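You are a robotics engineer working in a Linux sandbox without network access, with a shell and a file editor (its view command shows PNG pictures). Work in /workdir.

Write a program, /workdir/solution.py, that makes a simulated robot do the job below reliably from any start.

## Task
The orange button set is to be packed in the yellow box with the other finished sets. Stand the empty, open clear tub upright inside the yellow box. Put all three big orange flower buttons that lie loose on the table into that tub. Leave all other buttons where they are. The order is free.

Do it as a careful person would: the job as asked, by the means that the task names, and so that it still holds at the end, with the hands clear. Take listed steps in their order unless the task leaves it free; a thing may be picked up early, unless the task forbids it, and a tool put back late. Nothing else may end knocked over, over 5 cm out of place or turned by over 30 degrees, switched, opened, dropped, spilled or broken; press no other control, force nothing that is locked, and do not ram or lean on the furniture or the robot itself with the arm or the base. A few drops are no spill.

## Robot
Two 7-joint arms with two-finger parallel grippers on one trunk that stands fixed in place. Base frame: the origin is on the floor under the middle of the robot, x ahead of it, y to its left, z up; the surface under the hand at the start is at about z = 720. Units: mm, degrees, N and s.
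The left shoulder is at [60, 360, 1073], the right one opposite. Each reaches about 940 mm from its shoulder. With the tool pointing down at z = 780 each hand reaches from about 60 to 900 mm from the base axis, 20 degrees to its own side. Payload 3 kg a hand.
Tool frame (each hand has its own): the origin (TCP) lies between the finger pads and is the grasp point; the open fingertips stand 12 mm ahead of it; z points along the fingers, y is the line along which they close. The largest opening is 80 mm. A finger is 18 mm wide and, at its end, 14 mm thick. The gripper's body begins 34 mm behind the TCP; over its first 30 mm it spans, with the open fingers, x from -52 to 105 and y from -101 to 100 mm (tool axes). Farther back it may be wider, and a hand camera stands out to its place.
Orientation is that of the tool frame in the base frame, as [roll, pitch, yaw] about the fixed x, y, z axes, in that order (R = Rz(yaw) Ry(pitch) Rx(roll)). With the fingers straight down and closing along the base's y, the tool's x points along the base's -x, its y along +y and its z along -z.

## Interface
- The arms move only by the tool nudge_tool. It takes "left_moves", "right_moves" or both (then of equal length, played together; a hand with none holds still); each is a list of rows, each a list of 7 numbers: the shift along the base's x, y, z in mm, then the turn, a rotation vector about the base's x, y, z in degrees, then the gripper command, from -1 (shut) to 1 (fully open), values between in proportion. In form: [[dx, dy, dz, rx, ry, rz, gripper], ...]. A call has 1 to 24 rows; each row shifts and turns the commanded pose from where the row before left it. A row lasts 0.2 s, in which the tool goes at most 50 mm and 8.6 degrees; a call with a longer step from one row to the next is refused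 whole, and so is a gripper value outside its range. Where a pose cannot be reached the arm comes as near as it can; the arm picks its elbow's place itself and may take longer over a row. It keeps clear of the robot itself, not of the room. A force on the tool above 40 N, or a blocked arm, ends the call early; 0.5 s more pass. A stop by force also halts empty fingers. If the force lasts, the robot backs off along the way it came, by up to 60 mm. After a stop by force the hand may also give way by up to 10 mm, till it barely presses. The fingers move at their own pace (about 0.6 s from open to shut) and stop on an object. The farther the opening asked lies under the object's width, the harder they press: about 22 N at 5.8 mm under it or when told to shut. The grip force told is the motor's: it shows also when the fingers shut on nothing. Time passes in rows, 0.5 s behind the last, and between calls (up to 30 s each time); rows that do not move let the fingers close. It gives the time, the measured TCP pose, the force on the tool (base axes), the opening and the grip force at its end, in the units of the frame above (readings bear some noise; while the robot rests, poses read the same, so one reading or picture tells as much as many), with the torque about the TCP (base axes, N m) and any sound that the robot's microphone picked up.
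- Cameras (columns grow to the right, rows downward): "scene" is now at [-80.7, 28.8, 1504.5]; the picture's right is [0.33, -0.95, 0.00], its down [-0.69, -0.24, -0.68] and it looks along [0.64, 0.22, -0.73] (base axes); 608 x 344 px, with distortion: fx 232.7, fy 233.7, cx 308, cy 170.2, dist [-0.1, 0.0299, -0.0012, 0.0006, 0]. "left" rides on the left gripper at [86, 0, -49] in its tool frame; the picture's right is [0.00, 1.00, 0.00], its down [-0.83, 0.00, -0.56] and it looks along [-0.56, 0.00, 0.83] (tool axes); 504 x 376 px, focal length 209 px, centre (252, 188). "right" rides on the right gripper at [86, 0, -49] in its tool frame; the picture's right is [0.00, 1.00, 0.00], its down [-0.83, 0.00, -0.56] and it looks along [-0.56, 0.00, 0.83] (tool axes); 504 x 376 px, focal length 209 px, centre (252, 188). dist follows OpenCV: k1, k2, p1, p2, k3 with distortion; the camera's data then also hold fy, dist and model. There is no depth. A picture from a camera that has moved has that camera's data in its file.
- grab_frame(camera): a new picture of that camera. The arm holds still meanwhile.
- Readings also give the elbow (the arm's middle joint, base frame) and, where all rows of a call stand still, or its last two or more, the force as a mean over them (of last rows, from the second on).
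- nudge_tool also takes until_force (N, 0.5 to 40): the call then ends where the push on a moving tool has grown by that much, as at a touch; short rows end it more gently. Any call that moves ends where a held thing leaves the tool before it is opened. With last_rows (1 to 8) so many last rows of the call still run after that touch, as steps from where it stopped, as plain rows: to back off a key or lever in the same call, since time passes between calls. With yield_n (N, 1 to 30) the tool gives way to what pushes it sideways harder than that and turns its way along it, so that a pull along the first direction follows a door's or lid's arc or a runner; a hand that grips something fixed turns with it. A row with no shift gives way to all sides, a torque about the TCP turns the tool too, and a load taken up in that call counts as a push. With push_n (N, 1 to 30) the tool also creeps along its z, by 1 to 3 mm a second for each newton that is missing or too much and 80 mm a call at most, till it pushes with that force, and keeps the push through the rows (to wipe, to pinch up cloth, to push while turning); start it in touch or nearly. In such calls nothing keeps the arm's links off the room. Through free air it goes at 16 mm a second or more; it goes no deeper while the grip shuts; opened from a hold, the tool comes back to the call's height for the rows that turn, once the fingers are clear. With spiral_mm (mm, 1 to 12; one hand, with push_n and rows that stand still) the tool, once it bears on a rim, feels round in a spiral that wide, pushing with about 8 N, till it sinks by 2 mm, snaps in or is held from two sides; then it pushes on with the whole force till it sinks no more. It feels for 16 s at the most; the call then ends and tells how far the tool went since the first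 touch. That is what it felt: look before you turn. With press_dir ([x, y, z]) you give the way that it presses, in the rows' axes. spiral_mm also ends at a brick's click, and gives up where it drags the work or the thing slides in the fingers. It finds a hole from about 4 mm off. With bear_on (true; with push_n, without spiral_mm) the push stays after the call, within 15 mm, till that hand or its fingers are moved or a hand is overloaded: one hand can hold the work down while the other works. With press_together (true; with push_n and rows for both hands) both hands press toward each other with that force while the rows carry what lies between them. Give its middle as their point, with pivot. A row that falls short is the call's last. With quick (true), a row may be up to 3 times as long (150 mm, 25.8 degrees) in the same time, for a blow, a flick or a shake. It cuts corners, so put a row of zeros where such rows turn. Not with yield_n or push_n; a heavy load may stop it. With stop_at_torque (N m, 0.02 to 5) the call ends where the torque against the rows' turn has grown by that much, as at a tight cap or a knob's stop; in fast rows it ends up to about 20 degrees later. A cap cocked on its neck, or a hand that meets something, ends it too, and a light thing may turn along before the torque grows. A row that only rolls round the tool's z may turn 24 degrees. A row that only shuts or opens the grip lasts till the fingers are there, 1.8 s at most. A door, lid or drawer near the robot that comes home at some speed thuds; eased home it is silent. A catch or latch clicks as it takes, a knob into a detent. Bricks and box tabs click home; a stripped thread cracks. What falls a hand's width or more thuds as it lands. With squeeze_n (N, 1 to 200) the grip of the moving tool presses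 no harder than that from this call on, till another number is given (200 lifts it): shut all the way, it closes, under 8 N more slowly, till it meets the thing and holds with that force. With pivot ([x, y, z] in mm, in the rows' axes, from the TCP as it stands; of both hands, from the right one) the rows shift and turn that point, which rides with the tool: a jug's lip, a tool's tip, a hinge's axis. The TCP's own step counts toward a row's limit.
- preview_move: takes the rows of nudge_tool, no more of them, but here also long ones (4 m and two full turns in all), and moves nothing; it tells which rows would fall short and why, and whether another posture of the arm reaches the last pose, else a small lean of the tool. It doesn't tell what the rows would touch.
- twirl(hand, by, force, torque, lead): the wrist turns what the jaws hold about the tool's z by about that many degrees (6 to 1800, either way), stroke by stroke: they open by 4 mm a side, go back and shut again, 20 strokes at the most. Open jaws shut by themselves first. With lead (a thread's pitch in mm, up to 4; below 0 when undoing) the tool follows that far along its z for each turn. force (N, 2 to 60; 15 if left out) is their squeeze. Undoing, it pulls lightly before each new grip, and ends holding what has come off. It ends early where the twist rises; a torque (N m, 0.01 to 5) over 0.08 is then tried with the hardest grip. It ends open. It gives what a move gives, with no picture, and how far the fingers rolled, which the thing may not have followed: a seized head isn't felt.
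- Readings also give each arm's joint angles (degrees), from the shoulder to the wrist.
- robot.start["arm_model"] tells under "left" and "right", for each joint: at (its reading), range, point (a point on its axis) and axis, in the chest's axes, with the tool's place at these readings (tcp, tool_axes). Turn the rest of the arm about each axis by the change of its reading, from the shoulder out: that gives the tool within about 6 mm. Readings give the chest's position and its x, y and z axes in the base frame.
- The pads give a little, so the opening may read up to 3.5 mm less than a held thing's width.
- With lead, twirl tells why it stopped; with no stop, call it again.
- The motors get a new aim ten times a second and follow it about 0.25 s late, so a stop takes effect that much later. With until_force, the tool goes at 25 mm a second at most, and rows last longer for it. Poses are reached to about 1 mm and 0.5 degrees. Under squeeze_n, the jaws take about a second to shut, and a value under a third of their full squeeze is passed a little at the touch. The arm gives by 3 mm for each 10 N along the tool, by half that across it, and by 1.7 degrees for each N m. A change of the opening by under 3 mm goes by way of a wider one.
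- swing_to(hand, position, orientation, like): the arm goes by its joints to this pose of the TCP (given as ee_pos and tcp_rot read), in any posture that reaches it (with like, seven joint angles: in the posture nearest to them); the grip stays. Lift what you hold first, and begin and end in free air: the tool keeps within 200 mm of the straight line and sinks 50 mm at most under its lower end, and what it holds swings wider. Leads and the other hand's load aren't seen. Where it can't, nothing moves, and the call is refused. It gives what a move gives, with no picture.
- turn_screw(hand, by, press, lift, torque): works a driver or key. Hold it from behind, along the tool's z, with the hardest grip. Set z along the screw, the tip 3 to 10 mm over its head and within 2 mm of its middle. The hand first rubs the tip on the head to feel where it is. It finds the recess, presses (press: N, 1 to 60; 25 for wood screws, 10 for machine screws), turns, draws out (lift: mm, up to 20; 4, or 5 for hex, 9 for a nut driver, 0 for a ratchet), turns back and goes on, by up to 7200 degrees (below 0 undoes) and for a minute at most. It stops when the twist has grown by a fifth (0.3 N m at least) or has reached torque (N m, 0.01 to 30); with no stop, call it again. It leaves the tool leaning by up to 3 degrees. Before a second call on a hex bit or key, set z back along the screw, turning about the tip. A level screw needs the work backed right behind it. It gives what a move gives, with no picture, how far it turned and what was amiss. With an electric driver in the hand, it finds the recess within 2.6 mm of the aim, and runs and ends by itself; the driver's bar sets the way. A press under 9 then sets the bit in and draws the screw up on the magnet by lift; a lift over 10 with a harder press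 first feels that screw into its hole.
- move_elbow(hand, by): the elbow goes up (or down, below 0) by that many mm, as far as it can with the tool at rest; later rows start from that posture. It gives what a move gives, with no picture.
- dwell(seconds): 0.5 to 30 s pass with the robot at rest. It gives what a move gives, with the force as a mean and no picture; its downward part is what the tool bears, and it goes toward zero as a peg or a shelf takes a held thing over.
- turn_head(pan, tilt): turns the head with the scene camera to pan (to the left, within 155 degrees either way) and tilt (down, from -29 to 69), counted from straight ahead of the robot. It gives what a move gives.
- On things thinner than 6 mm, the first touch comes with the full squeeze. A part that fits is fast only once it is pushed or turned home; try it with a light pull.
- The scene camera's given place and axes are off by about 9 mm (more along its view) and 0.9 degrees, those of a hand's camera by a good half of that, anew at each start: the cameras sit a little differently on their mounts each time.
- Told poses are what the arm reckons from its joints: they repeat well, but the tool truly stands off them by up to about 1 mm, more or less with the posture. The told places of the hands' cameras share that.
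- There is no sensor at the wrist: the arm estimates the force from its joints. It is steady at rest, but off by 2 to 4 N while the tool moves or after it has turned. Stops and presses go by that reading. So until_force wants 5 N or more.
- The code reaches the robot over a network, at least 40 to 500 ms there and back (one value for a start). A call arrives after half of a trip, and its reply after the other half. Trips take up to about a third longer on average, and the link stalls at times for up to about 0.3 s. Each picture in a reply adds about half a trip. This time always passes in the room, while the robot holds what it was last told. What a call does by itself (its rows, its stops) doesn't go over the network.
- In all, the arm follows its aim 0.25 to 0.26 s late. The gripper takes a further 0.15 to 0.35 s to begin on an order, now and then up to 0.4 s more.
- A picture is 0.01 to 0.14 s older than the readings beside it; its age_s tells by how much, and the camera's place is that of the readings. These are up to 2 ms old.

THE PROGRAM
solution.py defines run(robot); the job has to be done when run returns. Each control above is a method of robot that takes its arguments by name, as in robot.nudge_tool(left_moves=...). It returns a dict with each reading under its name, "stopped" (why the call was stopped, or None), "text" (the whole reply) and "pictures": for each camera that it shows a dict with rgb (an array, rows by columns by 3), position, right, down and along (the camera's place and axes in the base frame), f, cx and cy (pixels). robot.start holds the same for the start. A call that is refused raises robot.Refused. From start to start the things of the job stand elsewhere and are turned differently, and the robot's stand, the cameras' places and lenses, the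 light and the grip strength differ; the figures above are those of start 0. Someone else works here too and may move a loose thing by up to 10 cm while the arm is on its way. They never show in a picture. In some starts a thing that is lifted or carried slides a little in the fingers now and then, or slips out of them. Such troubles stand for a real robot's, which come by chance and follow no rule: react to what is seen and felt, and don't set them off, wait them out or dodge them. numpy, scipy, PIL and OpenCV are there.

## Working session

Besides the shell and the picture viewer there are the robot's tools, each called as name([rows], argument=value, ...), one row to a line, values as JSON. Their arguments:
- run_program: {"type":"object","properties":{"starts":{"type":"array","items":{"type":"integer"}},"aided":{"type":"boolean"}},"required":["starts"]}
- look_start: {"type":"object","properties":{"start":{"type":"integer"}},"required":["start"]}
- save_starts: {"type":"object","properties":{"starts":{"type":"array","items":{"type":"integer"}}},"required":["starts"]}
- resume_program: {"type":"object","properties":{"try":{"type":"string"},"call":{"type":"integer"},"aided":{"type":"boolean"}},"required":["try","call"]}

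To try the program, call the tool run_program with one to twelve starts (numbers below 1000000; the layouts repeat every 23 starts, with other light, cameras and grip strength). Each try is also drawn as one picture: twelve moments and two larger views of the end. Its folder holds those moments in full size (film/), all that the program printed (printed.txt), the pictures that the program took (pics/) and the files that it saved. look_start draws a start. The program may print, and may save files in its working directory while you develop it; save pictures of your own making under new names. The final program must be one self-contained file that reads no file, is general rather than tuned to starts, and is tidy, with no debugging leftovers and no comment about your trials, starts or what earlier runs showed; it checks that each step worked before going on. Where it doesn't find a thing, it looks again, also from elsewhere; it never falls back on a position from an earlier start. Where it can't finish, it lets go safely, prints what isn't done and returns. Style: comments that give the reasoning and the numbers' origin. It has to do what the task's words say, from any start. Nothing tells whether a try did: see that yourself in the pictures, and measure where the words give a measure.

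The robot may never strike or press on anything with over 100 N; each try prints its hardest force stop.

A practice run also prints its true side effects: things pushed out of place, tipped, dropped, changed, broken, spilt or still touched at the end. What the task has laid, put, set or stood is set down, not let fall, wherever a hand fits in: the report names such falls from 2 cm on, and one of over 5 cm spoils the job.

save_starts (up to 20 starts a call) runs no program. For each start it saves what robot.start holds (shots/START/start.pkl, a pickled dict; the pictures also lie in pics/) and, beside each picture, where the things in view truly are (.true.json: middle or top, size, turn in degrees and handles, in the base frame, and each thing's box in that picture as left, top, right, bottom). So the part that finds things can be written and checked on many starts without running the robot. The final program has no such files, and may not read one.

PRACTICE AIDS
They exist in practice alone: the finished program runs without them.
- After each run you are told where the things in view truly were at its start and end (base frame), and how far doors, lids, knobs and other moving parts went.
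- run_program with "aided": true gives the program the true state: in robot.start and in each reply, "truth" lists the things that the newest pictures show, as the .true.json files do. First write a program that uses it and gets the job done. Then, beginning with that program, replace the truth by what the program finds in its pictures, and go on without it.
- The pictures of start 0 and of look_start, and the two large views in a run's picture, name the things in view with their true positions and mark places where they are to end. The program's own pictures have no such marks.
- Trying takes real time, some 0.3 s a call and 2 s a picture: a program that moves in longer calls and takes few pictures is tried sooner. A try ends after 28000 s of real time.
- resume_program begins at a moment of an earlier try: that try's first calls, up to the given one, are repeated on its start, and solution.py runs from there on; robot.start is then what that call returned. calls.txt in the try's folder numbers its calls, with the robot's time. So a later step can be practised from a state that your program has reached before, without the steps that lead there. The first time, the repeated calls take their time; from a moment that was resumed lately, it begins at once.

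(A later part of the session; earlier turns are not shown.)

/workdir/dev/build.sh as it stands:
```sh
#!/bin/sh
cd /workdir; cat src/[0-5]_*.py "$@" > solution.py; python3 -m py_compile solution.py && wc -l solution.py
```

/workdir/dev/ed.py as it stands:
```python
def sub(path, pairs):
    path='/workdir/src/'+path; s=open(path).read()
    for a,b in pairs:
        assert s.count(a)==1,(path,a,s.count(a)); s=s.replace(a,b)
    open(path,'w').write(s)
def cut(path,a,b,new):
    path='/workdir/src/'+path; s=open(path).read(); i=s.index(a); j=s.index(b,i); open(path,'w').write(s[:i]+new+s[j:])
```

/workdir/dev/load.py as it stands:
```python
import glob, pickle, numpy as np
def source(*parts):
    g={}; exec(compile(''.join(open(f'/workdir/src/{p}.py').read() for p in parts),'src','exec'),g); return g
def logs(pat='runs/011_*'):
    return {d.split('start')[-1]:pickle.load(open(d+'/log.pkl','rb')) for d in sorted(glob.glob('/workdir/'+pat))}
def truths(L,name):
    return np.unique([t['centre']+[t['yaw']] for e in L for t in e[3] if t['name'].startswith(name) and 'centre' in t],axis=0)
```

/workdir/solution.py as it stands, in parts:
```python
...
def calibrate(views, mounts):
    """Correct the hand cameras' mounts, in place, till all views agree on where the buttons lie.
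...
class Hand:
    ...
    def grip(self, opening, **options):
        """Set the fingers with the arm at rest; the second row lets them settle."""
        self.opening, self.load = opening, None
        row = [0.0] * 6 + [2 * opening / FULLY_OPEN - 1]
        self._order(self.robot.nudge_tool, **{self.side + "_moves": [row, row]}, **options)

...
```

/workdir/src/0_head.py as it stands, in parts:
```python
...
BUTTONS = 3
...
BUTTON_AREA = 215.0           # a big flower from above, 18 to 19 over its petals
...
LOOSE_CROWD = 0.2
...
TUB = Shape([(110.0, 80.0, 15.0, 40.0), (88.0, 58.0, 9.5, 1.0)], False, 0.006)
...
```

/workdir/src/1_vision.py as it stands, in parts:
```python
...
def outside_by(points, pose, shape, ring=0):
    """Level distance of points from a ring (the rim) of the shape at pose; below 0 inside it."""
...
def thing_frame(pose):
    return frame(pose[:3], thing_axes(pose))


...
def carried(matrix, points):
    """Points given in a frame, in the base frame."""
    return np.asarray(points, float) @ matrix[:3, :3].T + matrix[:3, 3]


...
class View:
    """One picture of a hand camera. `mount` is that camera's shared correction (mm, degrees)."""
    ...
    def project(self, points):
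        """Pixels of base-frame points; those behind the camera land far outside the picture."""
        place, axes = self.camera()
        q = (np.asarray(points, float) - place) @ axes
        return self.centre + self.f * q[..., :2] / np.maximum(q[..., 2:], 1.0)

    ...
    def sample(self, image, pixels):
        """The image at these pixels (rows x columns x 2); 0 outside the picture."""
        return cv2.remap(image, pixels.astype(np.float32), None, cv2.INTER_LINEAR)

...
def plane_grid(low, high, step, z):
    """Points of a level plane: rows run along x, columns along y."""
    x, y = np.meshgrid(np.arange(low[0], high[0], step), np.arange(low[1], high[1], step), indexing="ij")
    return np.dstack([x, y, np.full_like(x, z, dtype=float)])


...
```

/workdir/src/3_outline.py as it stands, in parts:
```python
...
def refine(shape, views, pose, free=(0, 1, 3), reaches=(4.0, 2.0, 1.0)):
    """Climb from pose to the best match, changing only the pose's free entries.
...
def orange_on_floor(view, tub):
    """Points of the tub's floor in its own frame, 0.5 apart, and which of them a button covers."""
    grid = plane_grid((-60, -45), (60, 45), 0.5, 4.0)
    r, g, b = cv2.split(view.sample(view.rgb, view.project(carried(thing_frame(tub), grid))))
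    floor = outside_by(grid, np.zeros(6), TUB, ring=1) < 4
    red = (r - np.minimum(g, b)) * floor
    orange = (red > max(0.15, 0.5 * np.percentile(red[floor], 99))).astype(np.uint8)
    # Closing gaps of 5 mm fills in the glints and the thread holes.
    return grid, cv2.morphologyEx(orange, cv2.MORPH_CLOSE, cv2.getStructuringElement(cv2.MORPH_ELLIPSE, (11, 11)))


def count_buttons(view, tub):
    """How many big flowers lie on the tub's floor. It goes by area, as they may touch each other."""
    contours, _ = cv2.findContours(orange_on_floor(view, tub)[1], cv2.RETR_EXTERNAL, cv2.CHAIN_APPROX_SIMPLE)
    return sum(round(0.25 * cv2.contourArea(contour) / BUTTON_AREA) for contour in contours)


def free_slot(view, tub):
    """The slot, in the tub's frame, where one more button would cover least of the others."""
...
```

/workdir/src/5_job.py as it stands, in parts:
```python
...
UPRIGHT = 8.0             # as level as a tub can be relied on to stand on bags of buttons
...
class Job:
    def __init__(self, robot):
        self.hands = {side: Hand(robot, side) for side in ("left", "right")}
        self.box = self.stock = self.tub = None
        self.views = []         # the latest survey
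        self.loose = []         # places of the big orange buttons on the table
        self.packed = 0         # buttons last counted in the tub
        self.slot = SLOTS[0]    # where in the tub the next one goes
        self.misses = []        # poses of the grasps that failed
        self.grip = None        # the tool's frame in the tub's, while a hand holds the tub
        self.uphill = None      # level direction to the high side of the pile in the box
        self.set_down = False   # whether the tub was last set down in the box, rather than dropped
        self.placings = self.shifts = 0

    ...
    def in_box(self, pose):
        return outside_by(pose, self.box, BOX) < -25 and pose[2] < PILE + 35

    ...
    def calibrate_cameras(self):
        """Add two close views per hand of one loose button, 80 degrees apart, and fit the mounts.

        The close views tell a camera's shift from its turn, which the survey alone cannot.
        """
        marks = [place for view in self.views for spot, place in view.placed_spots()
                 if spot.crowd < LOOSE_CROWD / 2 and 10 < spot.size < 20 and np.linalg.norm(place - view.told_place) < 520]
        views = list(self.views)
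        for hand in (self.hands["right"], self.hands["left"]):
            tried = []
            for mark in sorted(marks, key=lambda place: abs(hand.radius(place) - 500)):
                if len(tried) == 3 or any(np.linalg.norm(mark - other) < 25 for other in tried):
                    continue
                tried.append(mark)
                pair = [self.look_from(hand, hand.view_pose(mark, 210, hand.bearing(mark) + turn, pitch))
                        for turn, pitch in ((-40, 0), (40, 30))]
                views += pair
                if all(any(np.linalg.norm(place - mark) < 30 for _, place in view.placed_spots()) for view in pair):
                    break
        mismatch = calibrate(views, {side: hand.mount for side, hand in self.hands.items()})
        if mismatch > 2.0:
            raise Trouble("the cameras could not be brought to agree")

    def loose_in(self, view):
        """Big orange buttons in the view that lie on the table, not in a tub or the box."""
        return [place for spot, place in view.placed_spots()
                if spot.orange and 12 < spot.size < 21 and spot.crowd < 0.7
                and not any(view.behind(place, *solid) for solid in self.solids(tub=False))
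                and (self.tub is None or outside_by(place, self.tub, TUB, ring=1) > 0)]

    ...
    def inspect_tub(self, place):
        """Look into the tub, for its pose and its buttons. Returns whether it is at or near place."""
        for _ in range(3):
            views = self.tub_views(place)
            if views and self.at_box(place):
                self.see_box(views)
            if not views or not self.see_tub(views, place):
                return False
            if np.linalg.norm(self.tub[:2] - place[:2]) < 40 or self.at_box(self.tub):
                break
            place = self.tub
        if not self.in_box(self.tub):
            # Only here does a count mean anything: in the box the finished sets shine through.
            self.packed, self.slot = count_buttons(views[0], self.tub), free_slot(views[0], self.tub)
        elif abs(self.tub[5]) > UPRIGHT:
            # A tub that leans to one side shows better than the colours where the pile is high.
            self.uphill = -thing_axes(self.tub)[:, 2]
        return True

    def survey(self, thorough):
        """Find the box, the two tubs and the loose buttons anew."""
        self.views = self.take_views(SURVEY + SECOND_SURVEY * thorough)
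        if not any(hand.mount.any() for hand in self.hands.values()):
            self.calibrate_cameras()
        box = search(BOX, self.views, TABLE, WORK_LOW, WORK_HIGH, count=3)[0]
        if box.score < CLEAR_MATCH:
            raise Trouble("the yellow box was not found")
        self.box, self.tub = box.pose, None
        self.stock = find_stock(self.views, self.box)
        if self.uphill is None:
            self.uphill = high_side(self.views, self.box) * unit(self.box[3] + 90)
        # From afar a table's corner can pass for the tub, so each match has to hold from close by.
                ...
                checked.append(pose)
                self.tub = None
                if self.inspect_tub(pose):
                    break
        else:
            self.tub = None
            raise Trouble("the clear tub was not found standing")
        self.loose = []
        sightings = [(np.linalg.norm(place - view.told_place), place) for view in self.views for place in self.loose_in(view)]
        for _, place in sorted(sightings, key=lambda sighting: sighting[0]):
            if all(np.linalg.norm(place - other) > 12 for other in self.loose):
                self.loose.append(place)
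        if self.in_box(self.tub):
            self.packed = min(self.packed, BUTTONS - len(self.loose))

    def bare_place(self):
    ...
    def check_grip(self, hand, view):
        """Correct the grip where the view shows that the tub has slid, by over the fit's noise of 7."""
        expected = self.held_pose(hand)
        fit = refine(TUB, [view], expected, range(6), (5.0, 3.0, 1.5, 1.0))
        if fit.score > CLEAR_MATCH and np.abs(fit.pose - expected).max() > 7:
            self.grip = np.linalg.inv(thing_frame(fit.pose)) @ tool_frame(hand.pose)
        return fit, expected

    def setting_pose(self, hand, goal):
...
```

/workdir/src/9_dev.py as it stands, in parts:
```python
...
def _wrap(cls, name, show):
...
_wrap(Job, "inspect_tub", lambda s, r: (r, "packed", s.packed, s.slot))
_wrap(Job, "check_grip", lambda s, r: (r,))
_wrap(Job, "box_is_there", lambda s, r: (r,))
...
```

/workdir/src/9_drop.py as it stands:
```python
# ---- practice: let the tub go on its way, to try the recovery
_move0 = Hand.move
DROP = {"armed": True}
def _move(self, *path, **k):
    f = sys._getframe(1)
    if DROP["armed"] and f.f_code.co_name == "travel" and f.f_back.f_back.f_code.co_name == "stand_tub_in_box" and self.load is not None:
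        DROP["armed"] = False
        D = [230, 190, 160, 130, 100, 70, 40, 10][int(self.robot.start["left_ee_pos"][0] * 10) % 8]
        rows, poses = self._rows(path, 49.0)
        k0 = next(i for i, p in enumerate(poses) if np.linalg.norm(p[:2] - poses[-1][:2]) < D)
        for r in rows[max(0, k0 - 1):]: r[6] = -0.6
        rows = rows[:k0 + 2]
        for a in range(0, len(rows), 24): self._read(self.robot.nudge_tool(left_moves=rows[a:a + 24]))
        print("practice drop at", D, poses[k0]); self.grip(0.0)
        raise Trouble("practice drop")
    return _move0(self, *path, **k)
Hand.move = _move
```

```bash
cd /workdir/dev; python3 - <<'E'
from ed import *
sub('5_job.py',[("spot.crowd < 0.7","spot.crowd < 0.55")])
sub('9_drop.py',[("""if DROP["armed"] and f.f_code""","""if DROP["armed"] and int(self.robot.start["left_ee_pos"][0] * 10) % 8 == 7 and f.f_code""")])
E
cd ..; dev/build.sh src/9_dev.py src/9_drop.py
```

```text
1353 solution.py
```

run_program(starts=[12,16,7,19,20,6,11,13], aided=true)

```text
start 12: the program ran to its end; ended at 226 s after 117 calls; force stops 0; side effects: none; picture: runs/024_start12/film.png
truly, at the start (base frame, mm): sorting tub middle [421.0, -4.0, 740.0], turned -42.0 degrees; yellow box top [668.0, 154.0, 722.0], turned -87.0 degrees; 20 mm spare flower button middle [418.0, -159.0, 722.0], turned 168.0 degrees; 20 mm spare flower button middle [422.0, 140.0, 722.0], turned -70.0 degrees; 20 mm spare flower button middle [505.0, -169.0, 722.0], turned -55.0 degrees; 18 mm spare button middle [480.0, -240.0, 722.0], turned -90.0 degrees; yellow box middle [668.0, 154.0, 761.0], turned -87.0 degrees; 12 mm button middle [611.0, 175.0, 724.0], turned -68.0 degrees; 12 mm button middle [622.0, 169.0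, 729.0], turned -60.0 degrees; 12 mm button middle [630.0, 179.0, 727.0], turned -53.0 degrees; 12 mm button middle [603.0, 165.0, 724.0], turned -81.0 degrees; 12 mm button middle [641.0, 182.0, 725.0], turned -75.0 degrees; 12 mm button middle [626.0, 155.0, 729.0], turned -75.0 degrees; unzipped bag middle [649.0, -227.0, 721.0], its own corners [[669.0, -182.0, 721.0], [617.0, -189.0, 720.0], [628.0, -266.0, 721.0], [679.0, -259.0, 721.0]], 100% lying open; 12 mm button middle [603.0, 153.0, 724.0], turned -69.0 degrees; 12 mm button middle [614.0, 158.0, 724.0], turned -89.0 degrees
truly, at the end (base frame, mm): sorting tub middle [666.0, 164.0, 755.0], turned -87.0 degrees; yellow box top [668.0, 154.0, 722.0], turned -87.0 degrees; 20 mm spare flower button middle [637.0, 152.0, 737.0], turned 3.0 degrees; 20 mm spare flower button middle [633.0, 149.0, 740.0], turned -88.0 degrees; 20 mm spare flower button middle [594.0, 188.0, 726.0], turned -113.0 degrees; 15 mm domed button middle [585.0, -489.0, 727.0], turned -26.0 degrees; 15 mm button middle [598.0, -476.0, 730.0], turned 48.0 degrees; 15 mm domed button middle [599.0, -488.0, 729.0], turned 84.0 degrees; 15 mm flower button middle [601.0, -434.0, 733.0], turned -57.0 degrees; 12.5 mm domed button middle [593.0, -448.0, 727.0], turned 167.0 degrees; 12.5 mm domed button middle [604.0, -454.0, 730.0], turned 135.0 degrees; 15 mm flower button middle [615.0, -474.0, 730.0], turned 102.0 degrees; 15 mm flower button middle [618.0, -463.0, 733.0], turned -81.0 degrees; 12.5 mm button middle [610.0, -443.0, 729.0], turned -85.0 degrees; 12.5 mm button middle [571.0, -384.0, 722.0], turned -70.0 degrees; 15 mm flower button middle [631.0, -477.0, 731.0], turned -61.0 degrees
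practice drop at 10 [617.8 165.1 853.  -87.3   0.   -6. ]
Looking again, as practice drop
Done.
t 225.5 pics 32

start 16: the program ran to its end; ended at 464 s after 277 calls; force stops 0; side effects: sorting tub tipped; sorting tub was dropped, not set down; picture: runs/024_start16/film.png
truly, at the start (base frame, mm): sorting tub middle [434.0, -12.0, 740.0], turned -171.0 degrees; yellow box top [618.0, 204.0, 722.0], turned -87.0 degrees; 20 mm spare flower button middle [457.0, -330.0, 722.0], turned -3.0 degrees; yellow box middle [618.0, 204.0, 761.0], turned -87.0 degrees; 12 mm button middle [576.0, 206.0, 729.0], turned -75.0 degrees; silver button bag middle [611.0, 193.0, 732.0], its own corners [[660.0, 185.0, 731.0], [640.0, 231.0, 744.0], [569.0, 203.0, 736.0], [588.0, 157.0, 724.0]], 100% lying open; 12 mm button middle [572.0, 219.0, 729.0], turned -60.0 degrees; 12 mm button middle [563.0, 195.0, 724.0], turned -64.0 degrees; 12 mm button middle [553.0, 203.0, 724.0], turned -69.0 degrees; grey button bag middle [588.0, 202.0, 727.0], its own corners [[599.0, 250.0, 724.0], [550.0, 233.0, 732.0], [575.0, 160.0, 727.0], [624.0, 176.0, 722.0]], 100% lying open; 12 mm button middle [564.0, 208.0, 724.0], turned -89.0 degrees; pink button bag middle [576.0, 200.0, 724.0], its own corners [[557.0, 246.0, 725.0], [527.0, 203.0, 727.0], [590.0, 158.0, 723.0], [620.0, 201.0, 723.0]], 100% lying open; 12 mm domed button middle [619.0, 202.0, 732.0], turned -78.0 degrees; 12 mm button middle [553.0, 215.0, 724.0], turned -81.0 degrees; 12 mm button middle [561.0, 225.0, 724.0], turned -68.0 degrees; empty zip bag middle [568.0, 81.0, 723.0], its own corners [[545.0, 125.0, 720.0], [519.0, 80.0, 721.0], [587.0, 41.0, 723.0], [613.0, 86.0, 723.0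]], 100% lying open
truly, at the end (base frame, mm): sorting tub middle [575.0, 178.0, 764.0], turned 81.0 degrees; yellow box top [618.0, 204.0, 722.0], turned -87.0 degrees; 15 mm domed button middle [535.0, -439.0, 727.0], turned -26.0 degrees; 15 mm domed button middle [549.0, -438.0, 729.0], turned 84.0 degrees; 15 mm button middle [548.0, -426.0, 730.0], turned 48.0 degrees; 15 mm flower button middle [565.0, -424.0, 730.0], turned 102.0 degrees; 12.5 mm domed button middle [554.0, -404.0, 730.0], turned 135.0 degrees; 15 mm flower button middle [568.0, -413.0, 733.0], turned -81.0 degrees; 12.5 mm domed button middle [543.0, -398.0, 727.0], turned 167.0 degrees; 15 mm flower button middle [551.0, -384.0, 733.0], turned -57.0 degrees; 12.5 mm domed button middle [590.0, -445.0, 734.0], turned -161.0 degrees; mixed button tub middle [593.0, -417.0, 745.0], turned -93.0 degrees; 15 mm flower button middle [581.0, -427.0, 731.0], turned -61.0 degrees; 12.5 mm button middle [560.0, -393.0, 729.0], turned -85.0 degrees; 12.5 mm button middle [581.0, -409.0, 733.0], turned 28.0 degrees; 15 mm flower button middle [611.0, -448.0, 732.0], turned -62.0 degrees
practice drop at 10 [667.  220.1 853.  -87.4   0.    6. ]
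Looking again, as practice drop
Looking again, as the clear tub was not found standing
Looking again, as the clear tub was not found standing
Looking again, as the clear tub was not found standing
Looking again, as the clear tub was not found standing
Looking again, as the clear tub was not found standing
Looking again, as the clear tub was not found standing
Not done: tub not in the box
t 464.3 pics 112

start 7: the program ran to its end; ended at 167 s after 89 calls; force stops 0; side effects: none; picture: runs/024_start7/film.png
truly, at the start (base frame, mm): sorting tub middle [536.0, -35.0, 740.0], turned 153.0 degrees; yellow box top [718.0, 154.0, 722.0], turned -87.0 degrees; 20 mm spare flower button middle [436.0, -243.0, 722.0], turned 154.0 degrees; 20 mm spare flower button middle [431.0, -71.0, 722.0], turned 106.0 degrees; 20 mm spare flower button middle [511.0, -149.0, 722.0], turned -180.0 degrees; 18 mm spare button middle [530.0, -240.0, 722.0], turned -90.0 degrees; 12.5 mm button middle [616.0, -343.0, 722.0], turned -50.0 degrees; 12.5 mm button middle [621.0, -384.0, 722.0], turned -70.0 degrees; yellow box middle [718.0, 154.0, 761.0], turned -87.0 degrees; pink button bag middle [676.0, 150.0, 724.0], its own corners [[657.0, 196.0, 725.0], [627.0, 154.0, 727.0], [690.0, 109.0, 723.0], [720.0, 151.0, 723.0]], 100% lying open; grey button bag middle [688.0, 152.0, 727.0], its own corners [[699.0, 200.0, 724.0], [650.0, 183.0, 732.0], [675.0, 110.0, 727.0], [724.0, 127.0, 722.0]], 100% lying open; empty zip bag middle [668.0, 31.0, 723.0], its own corners [[645.0, 75.0, 720.0], [619.0, 30.0, 721.0], [686.0, -9.0, 723.0], [713.0, 36.0, 723.0]], 100% lying open; empty zip bag middle [662.0, 24.0, 722.0], its own corners [[616.0, 40.0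, 720.0], [627.0, -11.0, 721.0], [703.0, 7.0, 723.0], [692.0, 57.0, 723.0]], 100% lying open; silver button bag middle [711.0, 143.0, 732.0], its own corners [[760.0, 135.0, 731.0], [740.0, 181.0, 744.0], [669.0, 153.0, 736.0], [688.0, 107.0, 724.0]], 100% lying open; unzipped bag middle [699.0, -227.0, 721.0], its own corners [[719.0, -182.0, 721.0], [667.0, -189.0, 720.0], [678.0, -266.0, 721.0], [729.0, -259.0, 721.0]], 100% lying open; orange button bag middle [708.0, 167.0, 728.0], its own corners [[756.0, 161.0, 722.0], [735.0, 207.0, 726.0], [665.0, 175.0, 734.0], [686.0, 128.0, 729.0]], 100% lying open
truly, at the end (base frame, mm): sorting tub middle [716.0, 171.0, 754.0], turned 93.0 degrees; yellow box top [718.0, 154.0, 722.0], turned -87.0 degrees; 20 mm spare flower button middle [704.0, 153.0, 738.0], turned 158.0 degrees; 20 mm spare flower button middle [701.0, 187.0, 736.0], turned 108.0 degrees; 20 mm spare flower button middle [725.0, 172.0, 738.0], turned 111.0 degrees; 15 mm domed button middle [635.0, -489.0, 727.0], turned -26.0 degrees; 15 mm button middle [648.0, -476.0, 730.0], turned 48.0 degrees; mixed button tub middle [693.0, -467.0, 745.0], turned -93.0 degrees; mixed button tub lid middle [697.0, -463.0, 723.0], turned -93.0 degrees; 18 mm spare button middle [530.0, -240.0, 722.0], turned -90.0 degrees; unzipped bag middle [699.0, -227.0, 721.0], its own corners [[719.0, -182.0, 721.0], [667.0, -189.0, 720.0], [678.0, -266.0, 721.0], [729.0, -259.0, 721.0]], 100% lying open
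Done.
t 166.8 pics 23

start 19: the program ran to its end; ended at 199 s after 92 calls; force stops 0; side effects: none; picture: runs/024_start19/film.png
truly, at the start (base frame, mm): sorting tub middle [338.0, -45.0, 740.0], turned 176.0 degrees; yellow box top [668.0, 104.0, 722.0], turned -87.0 degrees; 20 mm spare flower button middle [607.0, -343.0, 722.0], turned 113.0 degrees; 20 mm spare flower button middle [449.0, -140.0, 722.0], turned 12.0 degrees; 12.5 mm button middle [566.0, -393.0, 722.0], turned -50.0 degrees; 12.5 mm button middle [592.0, -412.0, 722.0], turned -90.0 degrees; 12.5 mm button middle [571.0, -434.0, 722.0], turned -70.0 degrees; 15 mm flower button middle [601.0, -484.0, 733.0], turned -57.0 degrees; 12.5 mm flower button middle [587.0, -487.0, 728.0], turned -12.0 degrees; 15 mm flower button middle [622.0, -486.0, 729.0], turned -51.0 degrees; 15 mm button middle [631.0, -486.0, 730.0], turned 103.0 degrees; 12.5 mm button middle [610.0, -493.0, 729.0], turned -85.0 degrees; 12.5 mm domed button middle [593.0, -498.0, 727.0], turned 167.0 degrees; 10 mm button middle [620.0, -499.0, 730.0], turned -125.0 degrees; 12.5 mm domed button middle [604.0, -504.0, 730.0], turned 135.0 degrees; 15 mm flower button middle [658.0, -488.0, 732.0], turned 6.0 degrees
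truly, at the end (base frame, mm): sorting tub middle [664.0, 116.0, 754.0], turned -89.0 degrees; yellow box top [668.0, 104.0, 722.0], turned -87.0 degrees; 20 mm spare flower button middle [656.0, 100.0, 739.0], turned -145.0 degrees; 20 mm spare flower button middle [674.0, 128.0, 738.0], turned 114.0 degrees; 20 mm spare flower button middle [675.0, 101.0, 738.0], turned 174.0 degrees; 15 mm flower button middle [601.0, -484.0, 733.0], turned -57.0 degrees; 12.5 mm button middle [571.0, -434.0, 722.0], turned -70.0 degrees; 15 mm domed button middle [585.0, -539.0, 727.0], turned -26.0 degrees; 15 mm button middle [598.0, -526.0, 730.0], turned 48.0 degrees; 12.5 mm button middle [566.0, -393.0, 722.0], turned -50.0 degrees; 15 mm flower button middle [619.0, -513.0, 733.0], turned -81.0 degrees; 15 mm flower button middle [615.0, -524.0, 730.0], turned 102.0 degrees; 15 mm button middle [631.0, -486.0, 730.0], turned 103.0 degrees; mixed button tub middle [643.0, -517.0, 745.0], turned -93.0 degrees; 15 mm flower button middle [631.0, -527.0, 731.0], turned -61.0 degrees; 15 mm button middle [641.0, -498.0, 732.0], turned -117.0 degrees
Done.
t 199.2 pics 23

start 20: the program ran to its end; ended at 148 s after 90 calls; force stops 0; side effects: none; picture: runs/024_start20/film.png
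truly, at the start (base frame, mm): sorting tub middle [477.0, -92.0, 740.0], turned 4.0 degrees; yellow box top [668.0, 104.0, 722.0], turned -87.0 degrees; 20 mm spare flower button middle [405.0, -236.0, 722.0], turned -118.0 degrees; 20 mm spare flower button middle [394.0, -337.0, 722.0], turned 118.0 degrees; 12.5 mm button middle [566.0, -393.0, 722.0], turned -50.0 degrees; 12.5 mm button middle [571.0, -434.0, 722.0], turned -70.0 degrees; 18 mm spare button middle [480.0, -290.0, 722.0], turned -90.0 degrees; 12.5 mm button middle [592.0, -412.0, 722.0], turned -90.0 degrees; 15 mm flower button middle [601.0, -484.0, 733.0], turned -57.0 degrees; 12.5 mm domed button middle [593.0, -498.0, 727.0], turned 167.0 degrees; 12.5 mm flower button middle [586.0, -508.0, 728.0], turned -63.0 degrees; 12.5 mm domed button middle [604.0, -504.0, 730.0], turned 135.0 degrees; 15 mm button middle [631.0, -486.0, 730.0], turned 103.0 degrees; 15 mm flower button middle [619.0, -513.0, 733.0], turned -81.0 degrees; 15 mm button middle [598.0, -526.0, 730.0], turned 48.0 degrees; 12.5 mm button middle [631.0, -508.0, 733.0], turned 28.0 degrees
truly, at the end (base frame, mm): sorting tub middle [665.0, 117.0, 754.0], turned -86.0 degrees; yellow box top [668.0, 104.0, 722.0], turned -87.0 degrees; 20 mm spare flower button middle [656.0, 98.0, 738.0], turned 76.0 degrees; 20 mm spare flower button middle [676.0, 119.0, 738.0], turned 17.0 degrees; 20 mm spare flower button middle [655.0, 132.0, 737.0], turned -35.0 degrees; 15 mm flower button middle [601.0, -484.0, 733.0], turned -57.0 degrees; 12.5 mm button middle [571.0, -434.0, 722.0], turned -70.0 degrees; 15 mm domed button middle [585.0, -539.0, 727.0], turned -26.0 degrees; 15 mm button middle [598.0, -526.0,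 730.0], turned 48.0 degrees; 12.5 mm domed button middle [604.0, -504.0, 730.0], turned 135.0 degrees; 12.5 mm button middle [566.0, -393.0, 722.0], turned -50.0 degrees; 15 mm flower button middle [619.0, -513.0, 733.0], turned -81.0 degrees; 15 mm flower button middle [615.0, -524.0, 730.0], turned 102.0 degrees; 12.5 mm button middle [592.0, -412.0, 722.0], turned -90.0 degrees; 15 mm button middle [631.0, -486.0, 730.0], turned 103.0 degrees; mixed button tub middle [643.0, -517.0, 745.0], turned -93.0 degrees
Done.
t 147.8 pics 23

start 6: the program ran to its end; ended at 165 s after 88 calls; force stops 0; side effects: none; picture: runs/024_start6/film.png
truly, at the start (base frame, mm): sorting tub middle [229.0, 44.0, 740.0], turned -21.0 degrees; yellow box top [618.0, 204.0, 722.0], turned -87.0 degrees; 20 mm spare flower button middle [523.0, -231.0, 722.0], turned -4.0 degrees; 20 mm spare flower button middle [335.0, 38.0, 722.0], turned -72.0 degrees; 20 mm spare flower button middle [512.0, -87.0, 722.0], turned -69.0 degrees; yellow box middle [618.0, 204.0, 761.0], turned -87.0 degrees; 12.5 mm button middle [542.0, -312.0, 722.0], turned -90.0 degrees; 12.5 mm button middle [516.0, -293.0, 722.0], turned -50.0 degrees; 15 mm flower button middle [551.0, -384.0, 733.0], turned -57.0 degrees; 12 mm button middle [576.0, 206.0, 729.0], turned -75.0 degrees; 12 mm button middle [572.0, 219.0, 729.0], turned -60.0 degrees; 12.5 mm button middle [521.0, -334.0, 722.0], turned -70.0 degrees; 12 mm button middle [553.0, 203.0, 724.0], turned -69.0 degrees; 12 mm button middle [584.0, 216.0, 729.0], turned -59.0 degrees; 12 mm button middle [563.0, 195.0, 724.0], turned -64.0 degrees; 12 mm button middle [553.0, 216.0, 724.0], turned -81.0 degrees
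truly, at the end (base frame, mm): sorting tub middle [616.0, 217.0, 754.0], turned -86.0 degrees; yellow box top [618.0, 204.0, 722.0], turned -87.0 degrees; 20 mm spare flower button middle [626.0, 220.0, 738.0], turned -30.0 degrees; 20 mm spare flower button middle [608.0, 201.0, 738.0], turned -87.0 degrees; 20 mm spare flower button middle [607.0, 233.0, 737.0], turned -85.0 degrees; 15 mm domed button middle [535.0, -439.0, 727.0], turned -26.0 degrees; 12.5 mm flower button middle [555.0, -447.0, 730.0], turned 52.0 degrees; 15 mm button middle [548.0, -426.0, 730.0], turned 48.0 degrees; 15 mm domed button middle [549.0, -437.0, 729.0], turned 84.0 degrees; 12.5 mm button middle [558.0, -435.0, 730.0], turned -53.0 degrees; 15 mm flower button middle [565.0, -424.0, 730.0], turned 102.0 degrees; 12.5 mm domed button middle [554.0, -404.0, 730.0], turned 135.0 degrees; 15 mm flower button middle [569.0, -413.0, 733.0], turned -81.0 degrees; 12.5 mm domed button middle [543.0, -398.0, 727.0], turned 167.0 degrees; 15 mm flower button middle [551.0, -384.0, 733.0], turned -57.0 degrees; 12.5 mm domed button middle [590.0, -445.0, 734.0], turned -161.0 degrees
Done.
t 165.2 pics 23

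start 11: the program ran to its end; ended at 183 s after 92 calls; force stops 0; side effects: none; picture: runs/024_start11/film.png
truly, at the start (base frame, mm): sorting tub middle [369.0, -106.0, 740.0], turned -106.0 degrees; yellow box top [618.0, 204.0, 722.0], turned -87.0 degrees; 20 mm spare flower button middle [538.0, -128.0, 722.0], turned -57.0 degrees; 20 mm spare flower button middle [317.0, 111.0, 722.0], turned 2.0 degrees; 20 mm spare flower button middle [212.0, 2.0, 722.0], turned 161.0 degrees; yellow box middle [618.0, 204.0, 761.0], turned -87.0 degrees; 12 mm button middle [576.0, 206.0, 729.0], turned -75.0 degrees; 12 mm button middle [587.0, 202.0, 729.0], turned -74.0 degrees; silver button bag middle [611.0, 193.0, 732.0], its own corners [[660.0, 185.0, 731.0], [640.0, 231.0, 744.0], [569.0, 203.0, 736.0], [588.0, 157.0, 724.0]], 100% lying open; 12 mm button middle [572.0, 219.0, 729.0], turned -60.0 degrees; 12 mm domed button middle [609.0, 198.0, 732.0], turned -78.0 degrees; 12 mm button middle [584.0, 216.0, 729.0], turned -59.0 degrees; grey button bag middle [588.0, 202.0, 727.0], its own corners [[599.0, 250.0, 724.0], [550.0, 233.0, 732.0], [575.0, 160.0, 727.0], [624.0, 177.0, 722.0]], 100% lying open; 12 mm domed button middle [607.0, 187.0, 729.0], turned -78.0 degrees; 12 mm button middle [563.0, 195.0, 724.0], turned -64.0 degrees; 12 mm domed button middle [619.0, 202.0, 732.0], turned -78.0 degrees
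truly, at the end (base frame, mm): sorting tub middle [617.0, 222.0, 754.0], turned -87.0 degrees; yellow box top [618.0, 205.0, 722.0], turned -87.0 degrees; 20 mm spare flower button middle [608.0, 222.0, 737.0], turned -30.0 degrees; 20 mm spare flower button middle [625.0, 239.0, 737.0], turned 4.0 degrees; 20 mm spare flower button middle [628.0, 206.0, 739.0], turned -140.0 degrees; 15 mm domed button middle [535.0, -439.0, 727.0], turned -26.0 degrees; 15 mm button middle [548.0, -426.0, 730.0], turned 48.0 degrees; 15 mm domed button middle [549.0, -437.0, 729.0], turned 84.0 degrees; 15 mm flower button middle [565.0, -424.0, 730.0], turned 102.0 degrees; 12.5 mm domed button middle [554.0, -404.0, 730.0], turned 135.0 degrees; 15 mm flower button middle [569.0, -413.0, 733.0], turned -81.0 degrees; 12.5 mm domed button middle [543.0, -398.0, 727.0], turned 167.0 degrees; 15 mm flower button middle [551.0, -384.0, 733.0], turned -57.0 degrees; 12.5 mm domed button middle [590.0, -445.0, 734.0], turned -161.0 degrees; mixed button tub middle [593.0, -417.0, 745.0], turned -93.0 degrees; 15 mm flower button middle [581.0, -427.0, 731.0], turned -61.0 degrees
Done.
t 182.4 pics 24

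start 13: the program ran to its end; ended at 160 s after 88 calls; force stops 0; side effects: none; picture: runs/024_start13/film.png
truly, at the start (base frame, mm): sorting tub middle [257.0, 5.0, 740.0], turned -117.0 degrees; yellow box top [618.0, 204.0, 722.0], turned -87.0 degrees; 20 mm spare flower button middle [412.0, 38.0, 722.0], turned -35.0 degrees; 20 mm spare flower button middle [497.0, -171.0, 722.0], turned 108.0 degrees; yellow box middle [618.0, 204.0, 761.0], turned -87.0 degrees; 12 mm button middle [645.0, 225.0, 734.0], turned -62.0 degrees; 12 mm button middle [656.0, 220.0, 735.0], turned -72.0 degrees; 12 mm button middle [639.0, 215.0, 732.0], turned -63.0 degrees; 12 mm flower button middle [625.0, 236.0, 725.0], turned -85.0 degrees; 12 mm flower button middle [615.0, 231.0, 726.0], turned -90.0 degrees; 12 mm button middle [580.0, 229.0, 727.0], turned -53.0 degrees; 12 mm button middle [591.0, 232.0, 725.0], turned -75.0 degrees; 12 mm button middle [651.0, 210.0, 733.0], turned -76.0 degrees; orange button bag middle [608.0, 217.0, 728.0], its own corners [[656.0, 210.0, 722.0], [635.0, 257.0, 726.0], [565.0, 225.0, 734.0], [586.0, 178.0, 729.0]], 100% lying open; 12 mm domed button middle [619.0, 202.0, 732.0], turned -78.0 degrees; 12 mm button middle [584.0, 215.0, 729.0], turned -59.0 degrees
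truly, at the end (base frame, mm): sorting tub middle [617.0, 221.0, 754.0], turned -87.0 degrees; yellow box top [618.0, 204.0, 722.0], turned -87.0 degrees; 20 mm spare flower button middle [629.0, 205.0, 739.0], turned -22.0 degrees; 20 mm spare flower button middle [625.0, 241.0, 737.0], turned 156.0 degrees; 20 mm spare flower button middle [610.0, 220.0, 738.0], turned 75.0 degrees; 15 mm domed button middle [535.0, -439.0, 727.0], turned -26.0 degrees; 12.5 mm flower button middle [555.0, -447.0, 730.0], turned 52.0 degrees; 15 mm button middle [548.0, -426.0, 730.0], turned 48.0 degrees; 15 mm domed button middle [549.0, -438.0, 729.0], turned 84.0 degrees; 12.5 mm button middle [558.0, -435.0, 730.0], turned -54.0 degrees; 15 mm flower button middle [565.0, -424.0, 730.0], turned 102.0 degrees; 12.5 mm domed button middle [554.0, -404.0, 730.0], turned 135.0 degrees; 15 mm flower button middle [568.0, -413.0, 733.0], turned -81.0 degrees; 12.5 mm domed button middle [543.0, -398.0, 727.0], turned 167.0 degrees; 15 mm flower button middle [551.0, -384.0, 733.0], turned -57.0 degrees; 12.5 mm domed button middle [590.0, -445.0, 734.0], turned -161.0 degrees
Done.
t 159.5 pics 23
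```

```bash
cd /workdir/dev; cat > t_cnt.py <<'E'
from load import *
import os
np.set_printoptions(suppress=True, precision=2, linewidth=160)
g=source('0_head','1_vision','2_calib','3_outline','4_hand','5_job'); globals().update(g)
from multiprocessing import Pool
def one(d):
    L=pickle.load(open(d+'/log.pkl','rb')); out=[]
    if not L or not isinstance(L[0],dict): return out
    I=[i for i,e in enumerate(L) if e['tag']=='inspect_tub' and any(t['name']=='sorting tub' and 'centre' in t and 749<t['centre'][2]<758 and t['tilt']<15 for t in e['truth'])][-2:]
    if len(I)<2: return out
    V=[View(L[i]['pic'],L[i]['mount'],L[i]['width']) for i in I]
    t=[t for t in L[I[0]]['truth'] if t['name']=='sorting tub' and 'centre' in t][0]
    f=refine(TUB,V,np.r_[t['centre'][:2],734,t['yaw']+90,0,0],range(6),(3.,1.5,1.)); tub=f.pose
    grid = plane_grid((-60, -45), (60, 45), 0.5, 4.0)
    P=[v.sample(v.rgb, v.project(carried(thing_frame(tub), grid))) for v in V]
    return [(d[-12:],[count_buttons(v,tub) for v in V],round(f.score,2),np.hstack(P))]
D=[d for d in sorted(glob.glob('/workdir/runs/0[12]*')) if os.path.exists(d+'/log.pkl') and int(d.split('/')[-1][:3])>=15]
R=sum(Pool(4).map(one,D),[])
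print([r[:3] for r in R]); pickle.dump(R,open('cnt.pkl','wb'))
ims=[cv2.resize((r[3]*190).clip(0,255).astype(np.uint8),None,fx=.7,fy=.7) for r in R]
while len(ims)%5: ims.append(ims[0]*0)
cv2.imwrite('a.png',np.vstack([np.hstack(ims[k:k+5]) for k in range(0,len(ims),5)])[...,::-1])
E
python3 t_cnt.py
```

```text
[('/015_start14', [2, 2], 0.83), ('s/017_start0', [3, 3], 0.79), ('s/017_start1', [3, 3], 0.79), ('/017_start10', [3, 3], 0.84), ('s/017_start2', [3, 3], 0.85), ('/017_start22', [3, 3], 0.77), ('s/017_start3', [3, 3], 0.77), ('s/017_start5', [3, 3], 0.74), ('s/017_start8', [3, 3], 0.82), ('/021_start12', [3, 3], 0.67), ('/021_start15', [3, 3], 0.84), ('/021_start16', [3, 11], 0.55), ('/021_start21', [3, 3], 0.78), ('/023_start12', [3, 3], 0.77), ('/023_start14', [3, 3], 0.81), ('/023_start16', [0, 3], 0.0), ('/023_start21', [3, 3], 0.78), ('s/023_start4', [2, 2], 0.87), ('/024_start11', [3, 3], 0.85), ('/024_start12', [1, 1], 0.76), ('/024_start13', [3, 3], 0.77), ('/024_start19', [3, 3], 0.75), ('/024_start20', [3, 3], 0.83), ('s/024_start6', [3, 3], 0.75), ('s/024_start7', [3, 3], 0.76)]
```

View /workdir/dev/a.png

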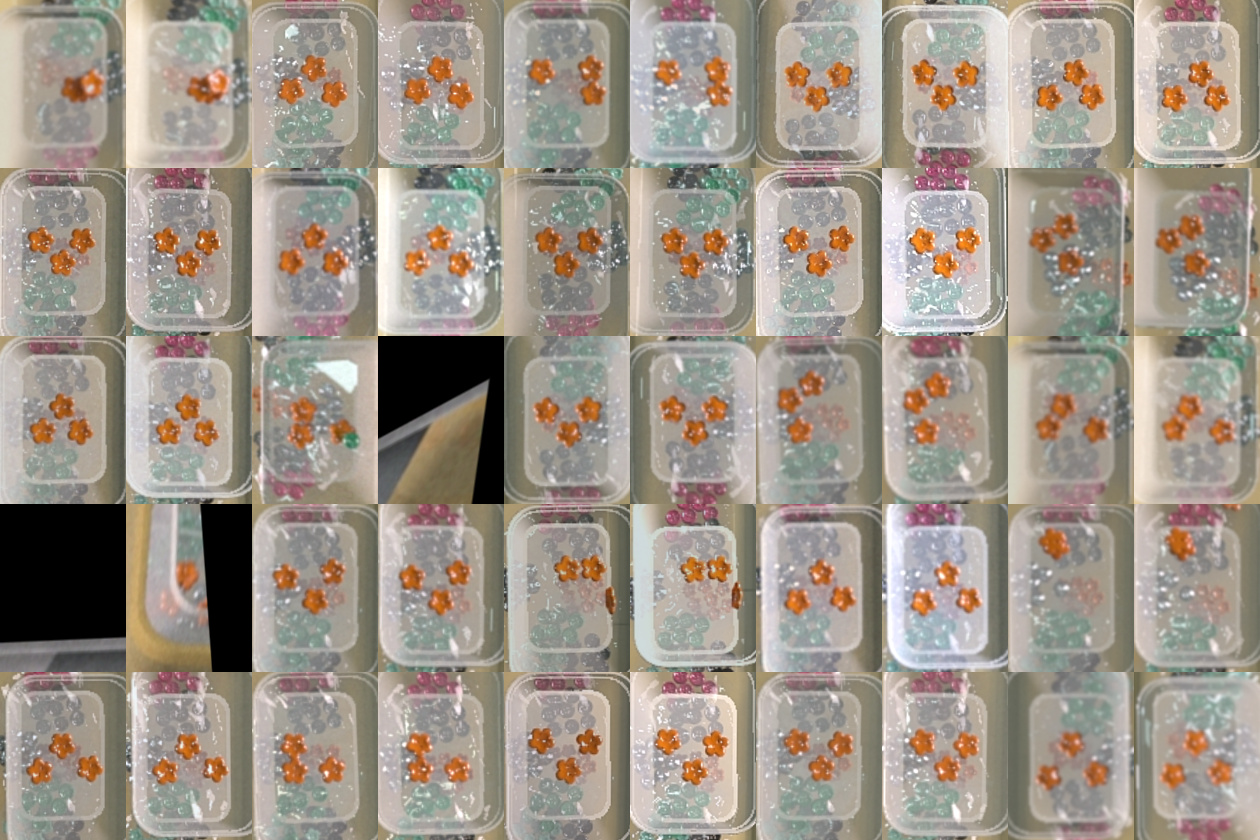

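```bash
cd /workdir/dev; cat > t_cnt2.py <<'E'
from load import *
import os, collections
g=source('0_head','1_vision','2_calib','3_outline','4_hand','5_job'); globals().update(g)
from multiprocessing import Pool
def one(d):
    L=pickle.load(open(d+'/log.pkl','rb')); out=[]
    if not L or not isinstance(L[0],dict): return out
    for i,e in enumerate(L):
        if e['tag']!='inspect_tub': continue
        T=[t for t in e['truth'] if t['name']=='sorting tub' and 'centre' in t and t['tilt']<8 and t['centre'][2]<758]
        if not T: continue
        t=T[0]; v=View(e['pic'],e['mount'],e['width']); box=t['centre'][2]>748
        f=refine(TUB,[v],np.r_[t['centre'][:2],734 if box else 720,t['yaw']+90,0,0]); tub=f.pose
        if f.score<.55 or np.linalg.norm(v.project(tub[:3])-[252,160])>90: continue
        n=sum(1 for b in e['truth'] if b['name'].startswith('20 mm') and 'centre' in b and outside_by(np.array(b['centre']),tub,TUB)<-8)
        grid,o=orange_on_floor(v,tub)
        out.append((d[-12:],i,box,n,count_buttons(v,tub),round(o.sum()*.25/BUTTON_AREA,2)))
    return out
D=[d for d in sorted(glob.glob('/workdir/runs/0[12]*')) if os.path.exists(d+'/log.pkl') and int(d.split('/')[-1][:3])>=15]
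R=sum(Pool(4).map(one,D),[])
print(collections.Counter(r[2:5] for r in R)); print([r for r in R if r[3]!=r[4]][:30])
for n in range(4): print(n,np.percentile([r[5] for r in R if r[3]==n==r[4]],[0,5,50,95,100]))
E
python3 t_cnt2.py; python3 - <<'E'
from ed import *
sub('3_outline.py',[("""    orange = (red > max(0.15, 0.5 * np.percentile(red[floor], 99))).astype(np.uint8)
""","""    # What shines through the floor from the box is under half as saturated as a button (0.75).
    orange = ((red > 0.5 * np.percentile(red[floor], 99)) & (red > 0.35 * (r + 0.15))).astype(np.uint8)
""")])
sub('5_job.py',[("""        if not self.in_box(self.tub):
            # Only here does a count mean anything: in the box the finished sets shine through.
            self.packed, self.slot = count_buttons(views[0], self.tub), free_slot(views[0], self.tub)
        elif abs(self.tub[5]) > UPRIGHT:
""","""        self.packed, self.slot = count_buttons(views[0], self.tub), free_slot(views[0], self.tub)
        if self.in_box(self.tub) and abs(self.tub[5]) > UPRIGHT:
"""),("""        if self.in_box(self.tub):
            self.packed = min(self.packed, BUTTONS - len(self.loose))
""",""),("""        if self.in_box(self.tub):
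            self.packed += 1
""","")])
E
python3 t_cnt2.py
```

```text
Counter({(False, 0, 0): 63, (False, 3, 3): 48, (False, 1, 1): 39, (False, 2, 2): 39, (True, 3, 3): 38, (False, 3, 2): 9, (False, 2, 1): 5, (True, 3, 2): 4, (True, 2, 1): 2})
[('/015_start14', 16, False, 2, 1, np.float64(1.42)), ('/015_start14', 21, False, 2, 1, np.float64(1.44)), ('/015_start14', 24, False, 3, 2, np.float64(1.89)), ('/015_start14', 38, True, 3, 2, np.float64(1.99)), ('/015_start14', 39, True, 3, 2, np.float64(2.16)), ('s/015_start3', 21, False, 2, 1, np.float64(1.19)), ('s/015_start3', 26, False, 2, 1, np.float64(1.21)), ('s/015_start3', 29, False, 2, 1, np.float64(1.27)), ('s/023_start4', 28, False, 3, 2, np.float64(2.43)), ('s/023_start4', 39, False, 3, 2, np.float64(2.42)), ('s/023_start4', 40, False, 3, 2, np.float64(2.3)), ('s/023_start4', 43, False, 3, 2, np.float64(2.43)), ('s/023_start4', 49, False, 3, 2, np.float64(2.3)), ('s/023_start4', 50, False, 3, 2, np.float64(2.06)), ('s/023_start4', 61, False, 3, 2, np.float64(2.45)), ('s/023_start4', 62, False, 3, 2, np.float64(2.27)), ('s/023_start4', 65, True, 3, 2, np.float64(2.46)), ('s/023_start4', 66, True, 3, 2, np.float64(2.32)), ('/024_start12', 30, True, 2, 1, np.float64(1.33)), ('/024_start12', 31, True, 2, 1, np.float64(1.37))]
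0 [0. 0. 0. 0. 0.]
1 [0.99  0.999 1.04  1.07  1.09 ]
2 [1.85  1.908 1.98  2.061 2.08 ]
3 [2.6    2.83   2.97   3.1875 3.28  ]
Counter({(False, 0, 0): 63, (False, 3, 3): 48, (False, 1, 1): 39, (False, 2, 2): 39, (True, 3, 3): 38, (False, 3, 2): 9, (False, 2, 1): 5, (True, 3, 2): 4, (True, 2, 1): 2})
[('/015_start14', 16, False, 2, 1, np.float64(1.42)), ('/015_start14', 21, False, 2, 1, np.float64(1.44)), ('/015_start14', 24, False, 3, 2, np.float64(1.89)), ('/015_start14', 38, True, 3, 2, np.float64(1.95)), ('/015_start14', 39, True, 3, 2, np.float64(1.98)), ('s/015_start3', 21, False, 2, 1, np.float64(1.18)), ('s/015_start3', 26, False, 2, 1, np.float64(1.21)), ('s/015_start3', 29, False, 2, 1, np.float64(1.27)), ('s/023_start4', 28, False, 3, 2, np.float64(2.43)), ('s/023_start4', 39, False, 3, 2, np.float64(2.42)), ('s/023_start4', 40, False, 3, 2, np.float64(2.3)), ('s/023_start4', 43, False, 3, 2, np.float64(2.43)), ('s/023_start4', 49, False, 3, 2, np.float64(2.3)), ('s/023_start4', 50, False, 3, 2, np.float64(1.92)), ('s/023_start4', 61, False, 3, 2, np.float64(2.45)), ('s/023_start4', 62, False, 3, 2, np.float64(2.27)), ('s/023_start4', 65, True, 3, 2, np.float64(2.46)), ('s/023_start4', 66, True, 3, 2, np.float64(2.32)), ('/024_start12', 30, True, 2, 1, np.float64(1.32)), ('/024_start12', 31, True, 2, 1, np.float64(1.35))]
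0 [0. 0. 0. 0. 0.]
1 [0.98  0.98  1.03  1.061 1.07 ]
2 [1.84  1.899 1.97  2.051 2.07 ]
3 [2.56   2.77   2.96   3.1675 3.24  ]
```

```bash
cd /workdir/dev; python3 - <<'E'
from ed import *
sub('5_job.py',[("""        return fit, expected
""","")])
sub('9_dev.py',[("""_wrap(Job, "check_grip", lambda s, r: (r,))""","""_wrap(Job, "check_grip", lambda s, r: (s.grip[:3, 3],))""")])
E
cd ..; dev/build.sh; awk 'length>120{print FILENAME":"FNR": "length}' src/[0-5]*.py; python3 -m pyflakes solution.py 2>&1 | head; python3 - <<'E'
import ast,re
s=open('/workdir/solution.py').read(); t=ast.parse(s)
names=set()
for n in ast.walk(t):
    if isinstance(n,(ast.FunctionDef,ast.ClassDef)): names.add(n.name)
for n in t.body:
    if isinstance(n,ast.Assign):
        for x in ast.walk(n.targets[0]):
            if isinstance(x,ast.Name): names.add(x.id)
print([n for n in names if len(re.findall(r'\b'+n+r'\b',s))<2])
E
grep -n -i -E "trial|start [0-9]|run [0-9]|earlier|practice|debug" solution.py; sed -n '48,58p;288,300p' solution.py
```

```text
1277 solution.py
src/5_job.py:111: 123
src/5_job.py:235: 126
python3.13: No module named pyflakes
[]
BOX = Shape([(222.0, 134.0, 25.0, 81.0)], True, 0.02)
# Places on the tub's floor (along, across): over a button's width apart, with room for the fingers.
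SLOTS = np.array([[-8.0, -15.0, 0.0], [-8.0, 15.0, 0.0], [9.0, 0.0, 0.0]])
CLEAR_MATCH = 0.62            # a whole outline scores 0.7 to 0.95, two or three chance lines up to 0.55
PAIR_MATCH = 0.55             # in two views from different places, chance lines seldom agree
FAINT_MATCH = 0.42            # enough to confirm a known pose, where chance scores about 0.25
# ---------------------------------------------------------------- geometry

def unit(deg):
    """Level unit vector at this heading."""
    return np.array([np.cos(np.radians(deg)), np.sin(np.radians(deg)), 0.0])
        orange = ORANGE_HUE[0] < hue < ORANGE_HUE[1] and (vivid or crowd < 0.05)
        spots.append(Spot(view.project(middle), np.sqrt(hull["m00"] / np.pi), orange, crowd))
    return spots


def calibrate(views, mounts):
    """Correct the hand cameras' mounts, in place, till all views agree on where the buttons lie.

    Spots are paired by nearness, with a gate that narrows as the mounts improve; the robust loss
    drops wrong pairs and buttons that were moved meanwhile. Returns the mismatch left, in mm.
    """
    hands = list(mounts)
    spots = [[s for s in view.spots if s.crowd < LOOSE_CROWD and s.size > 8] for view in views]
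```

```bash
cd /workdir/dev; python3 - <<'E'
from ed import *
sub('0_head.py',[("where chance scores about 0.25\n","where chance scores about 0.25\n\n\n")])
sub('5_job.py',[("""                 if spot.crowd < LOOSE_CROWD / 2 and 10 < spot.size < 20 and np.linalg.norm(place - view.told_place) < 520]
""","""                 if spot.crowd < LOOSE_CROWD / 2 and 10 < spot.size < 20
                 and np.linalg.norm(place - view.told_place) < 520]
"""),
("""        sightings = [(np.linalg.norm(place - view.told_place), place) for view in self.views for place in self.loose_in(view)]
""","""        sightings = [(np.linalg.norm(place - view.told_place), place)
                     for view in self.views for place in self.loose_in(view)]
"""),
("""        self.views = []         # the latest survey
""","""        self.mismatch = np.inf  # how far the calibrated cameras disagree on a button's place
        self.views = []         # the latest survey
"""),
("""        The close views tell a camera's shift from its turn, which the survey alone cannot.
        \"\"\"
""","""        The close views tell a camera's shift from its turn, which the survey alone cannot.
        \"\"\"
        for hand in self.hands.values():
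            hand.mount[:] = 0.0
"""),
("""        mismatch = calibrate(views, {side: hand.mount for side, hand in self.hands.items()})
        if mismatch > 2.0:
""","""        self.mismatch = calibrate(views, {side: hand.mount for side, hand in self.hands.items()})
        # Half of the 9 that the fingers have to spare round a button.
        if self.mismatch > 4.5:
"""),
("""        if not any(hand.mount.any() for hand in self.hands.values()):
""","""        if self.mismatch > 2.0:
""")])
E
cd ..; dev/build.sh; awk 'length>120{print FILENAME":"FNR": "length}' solution.py; cp solution.py backup/v025.py
```

```text
1285 solution.py
```

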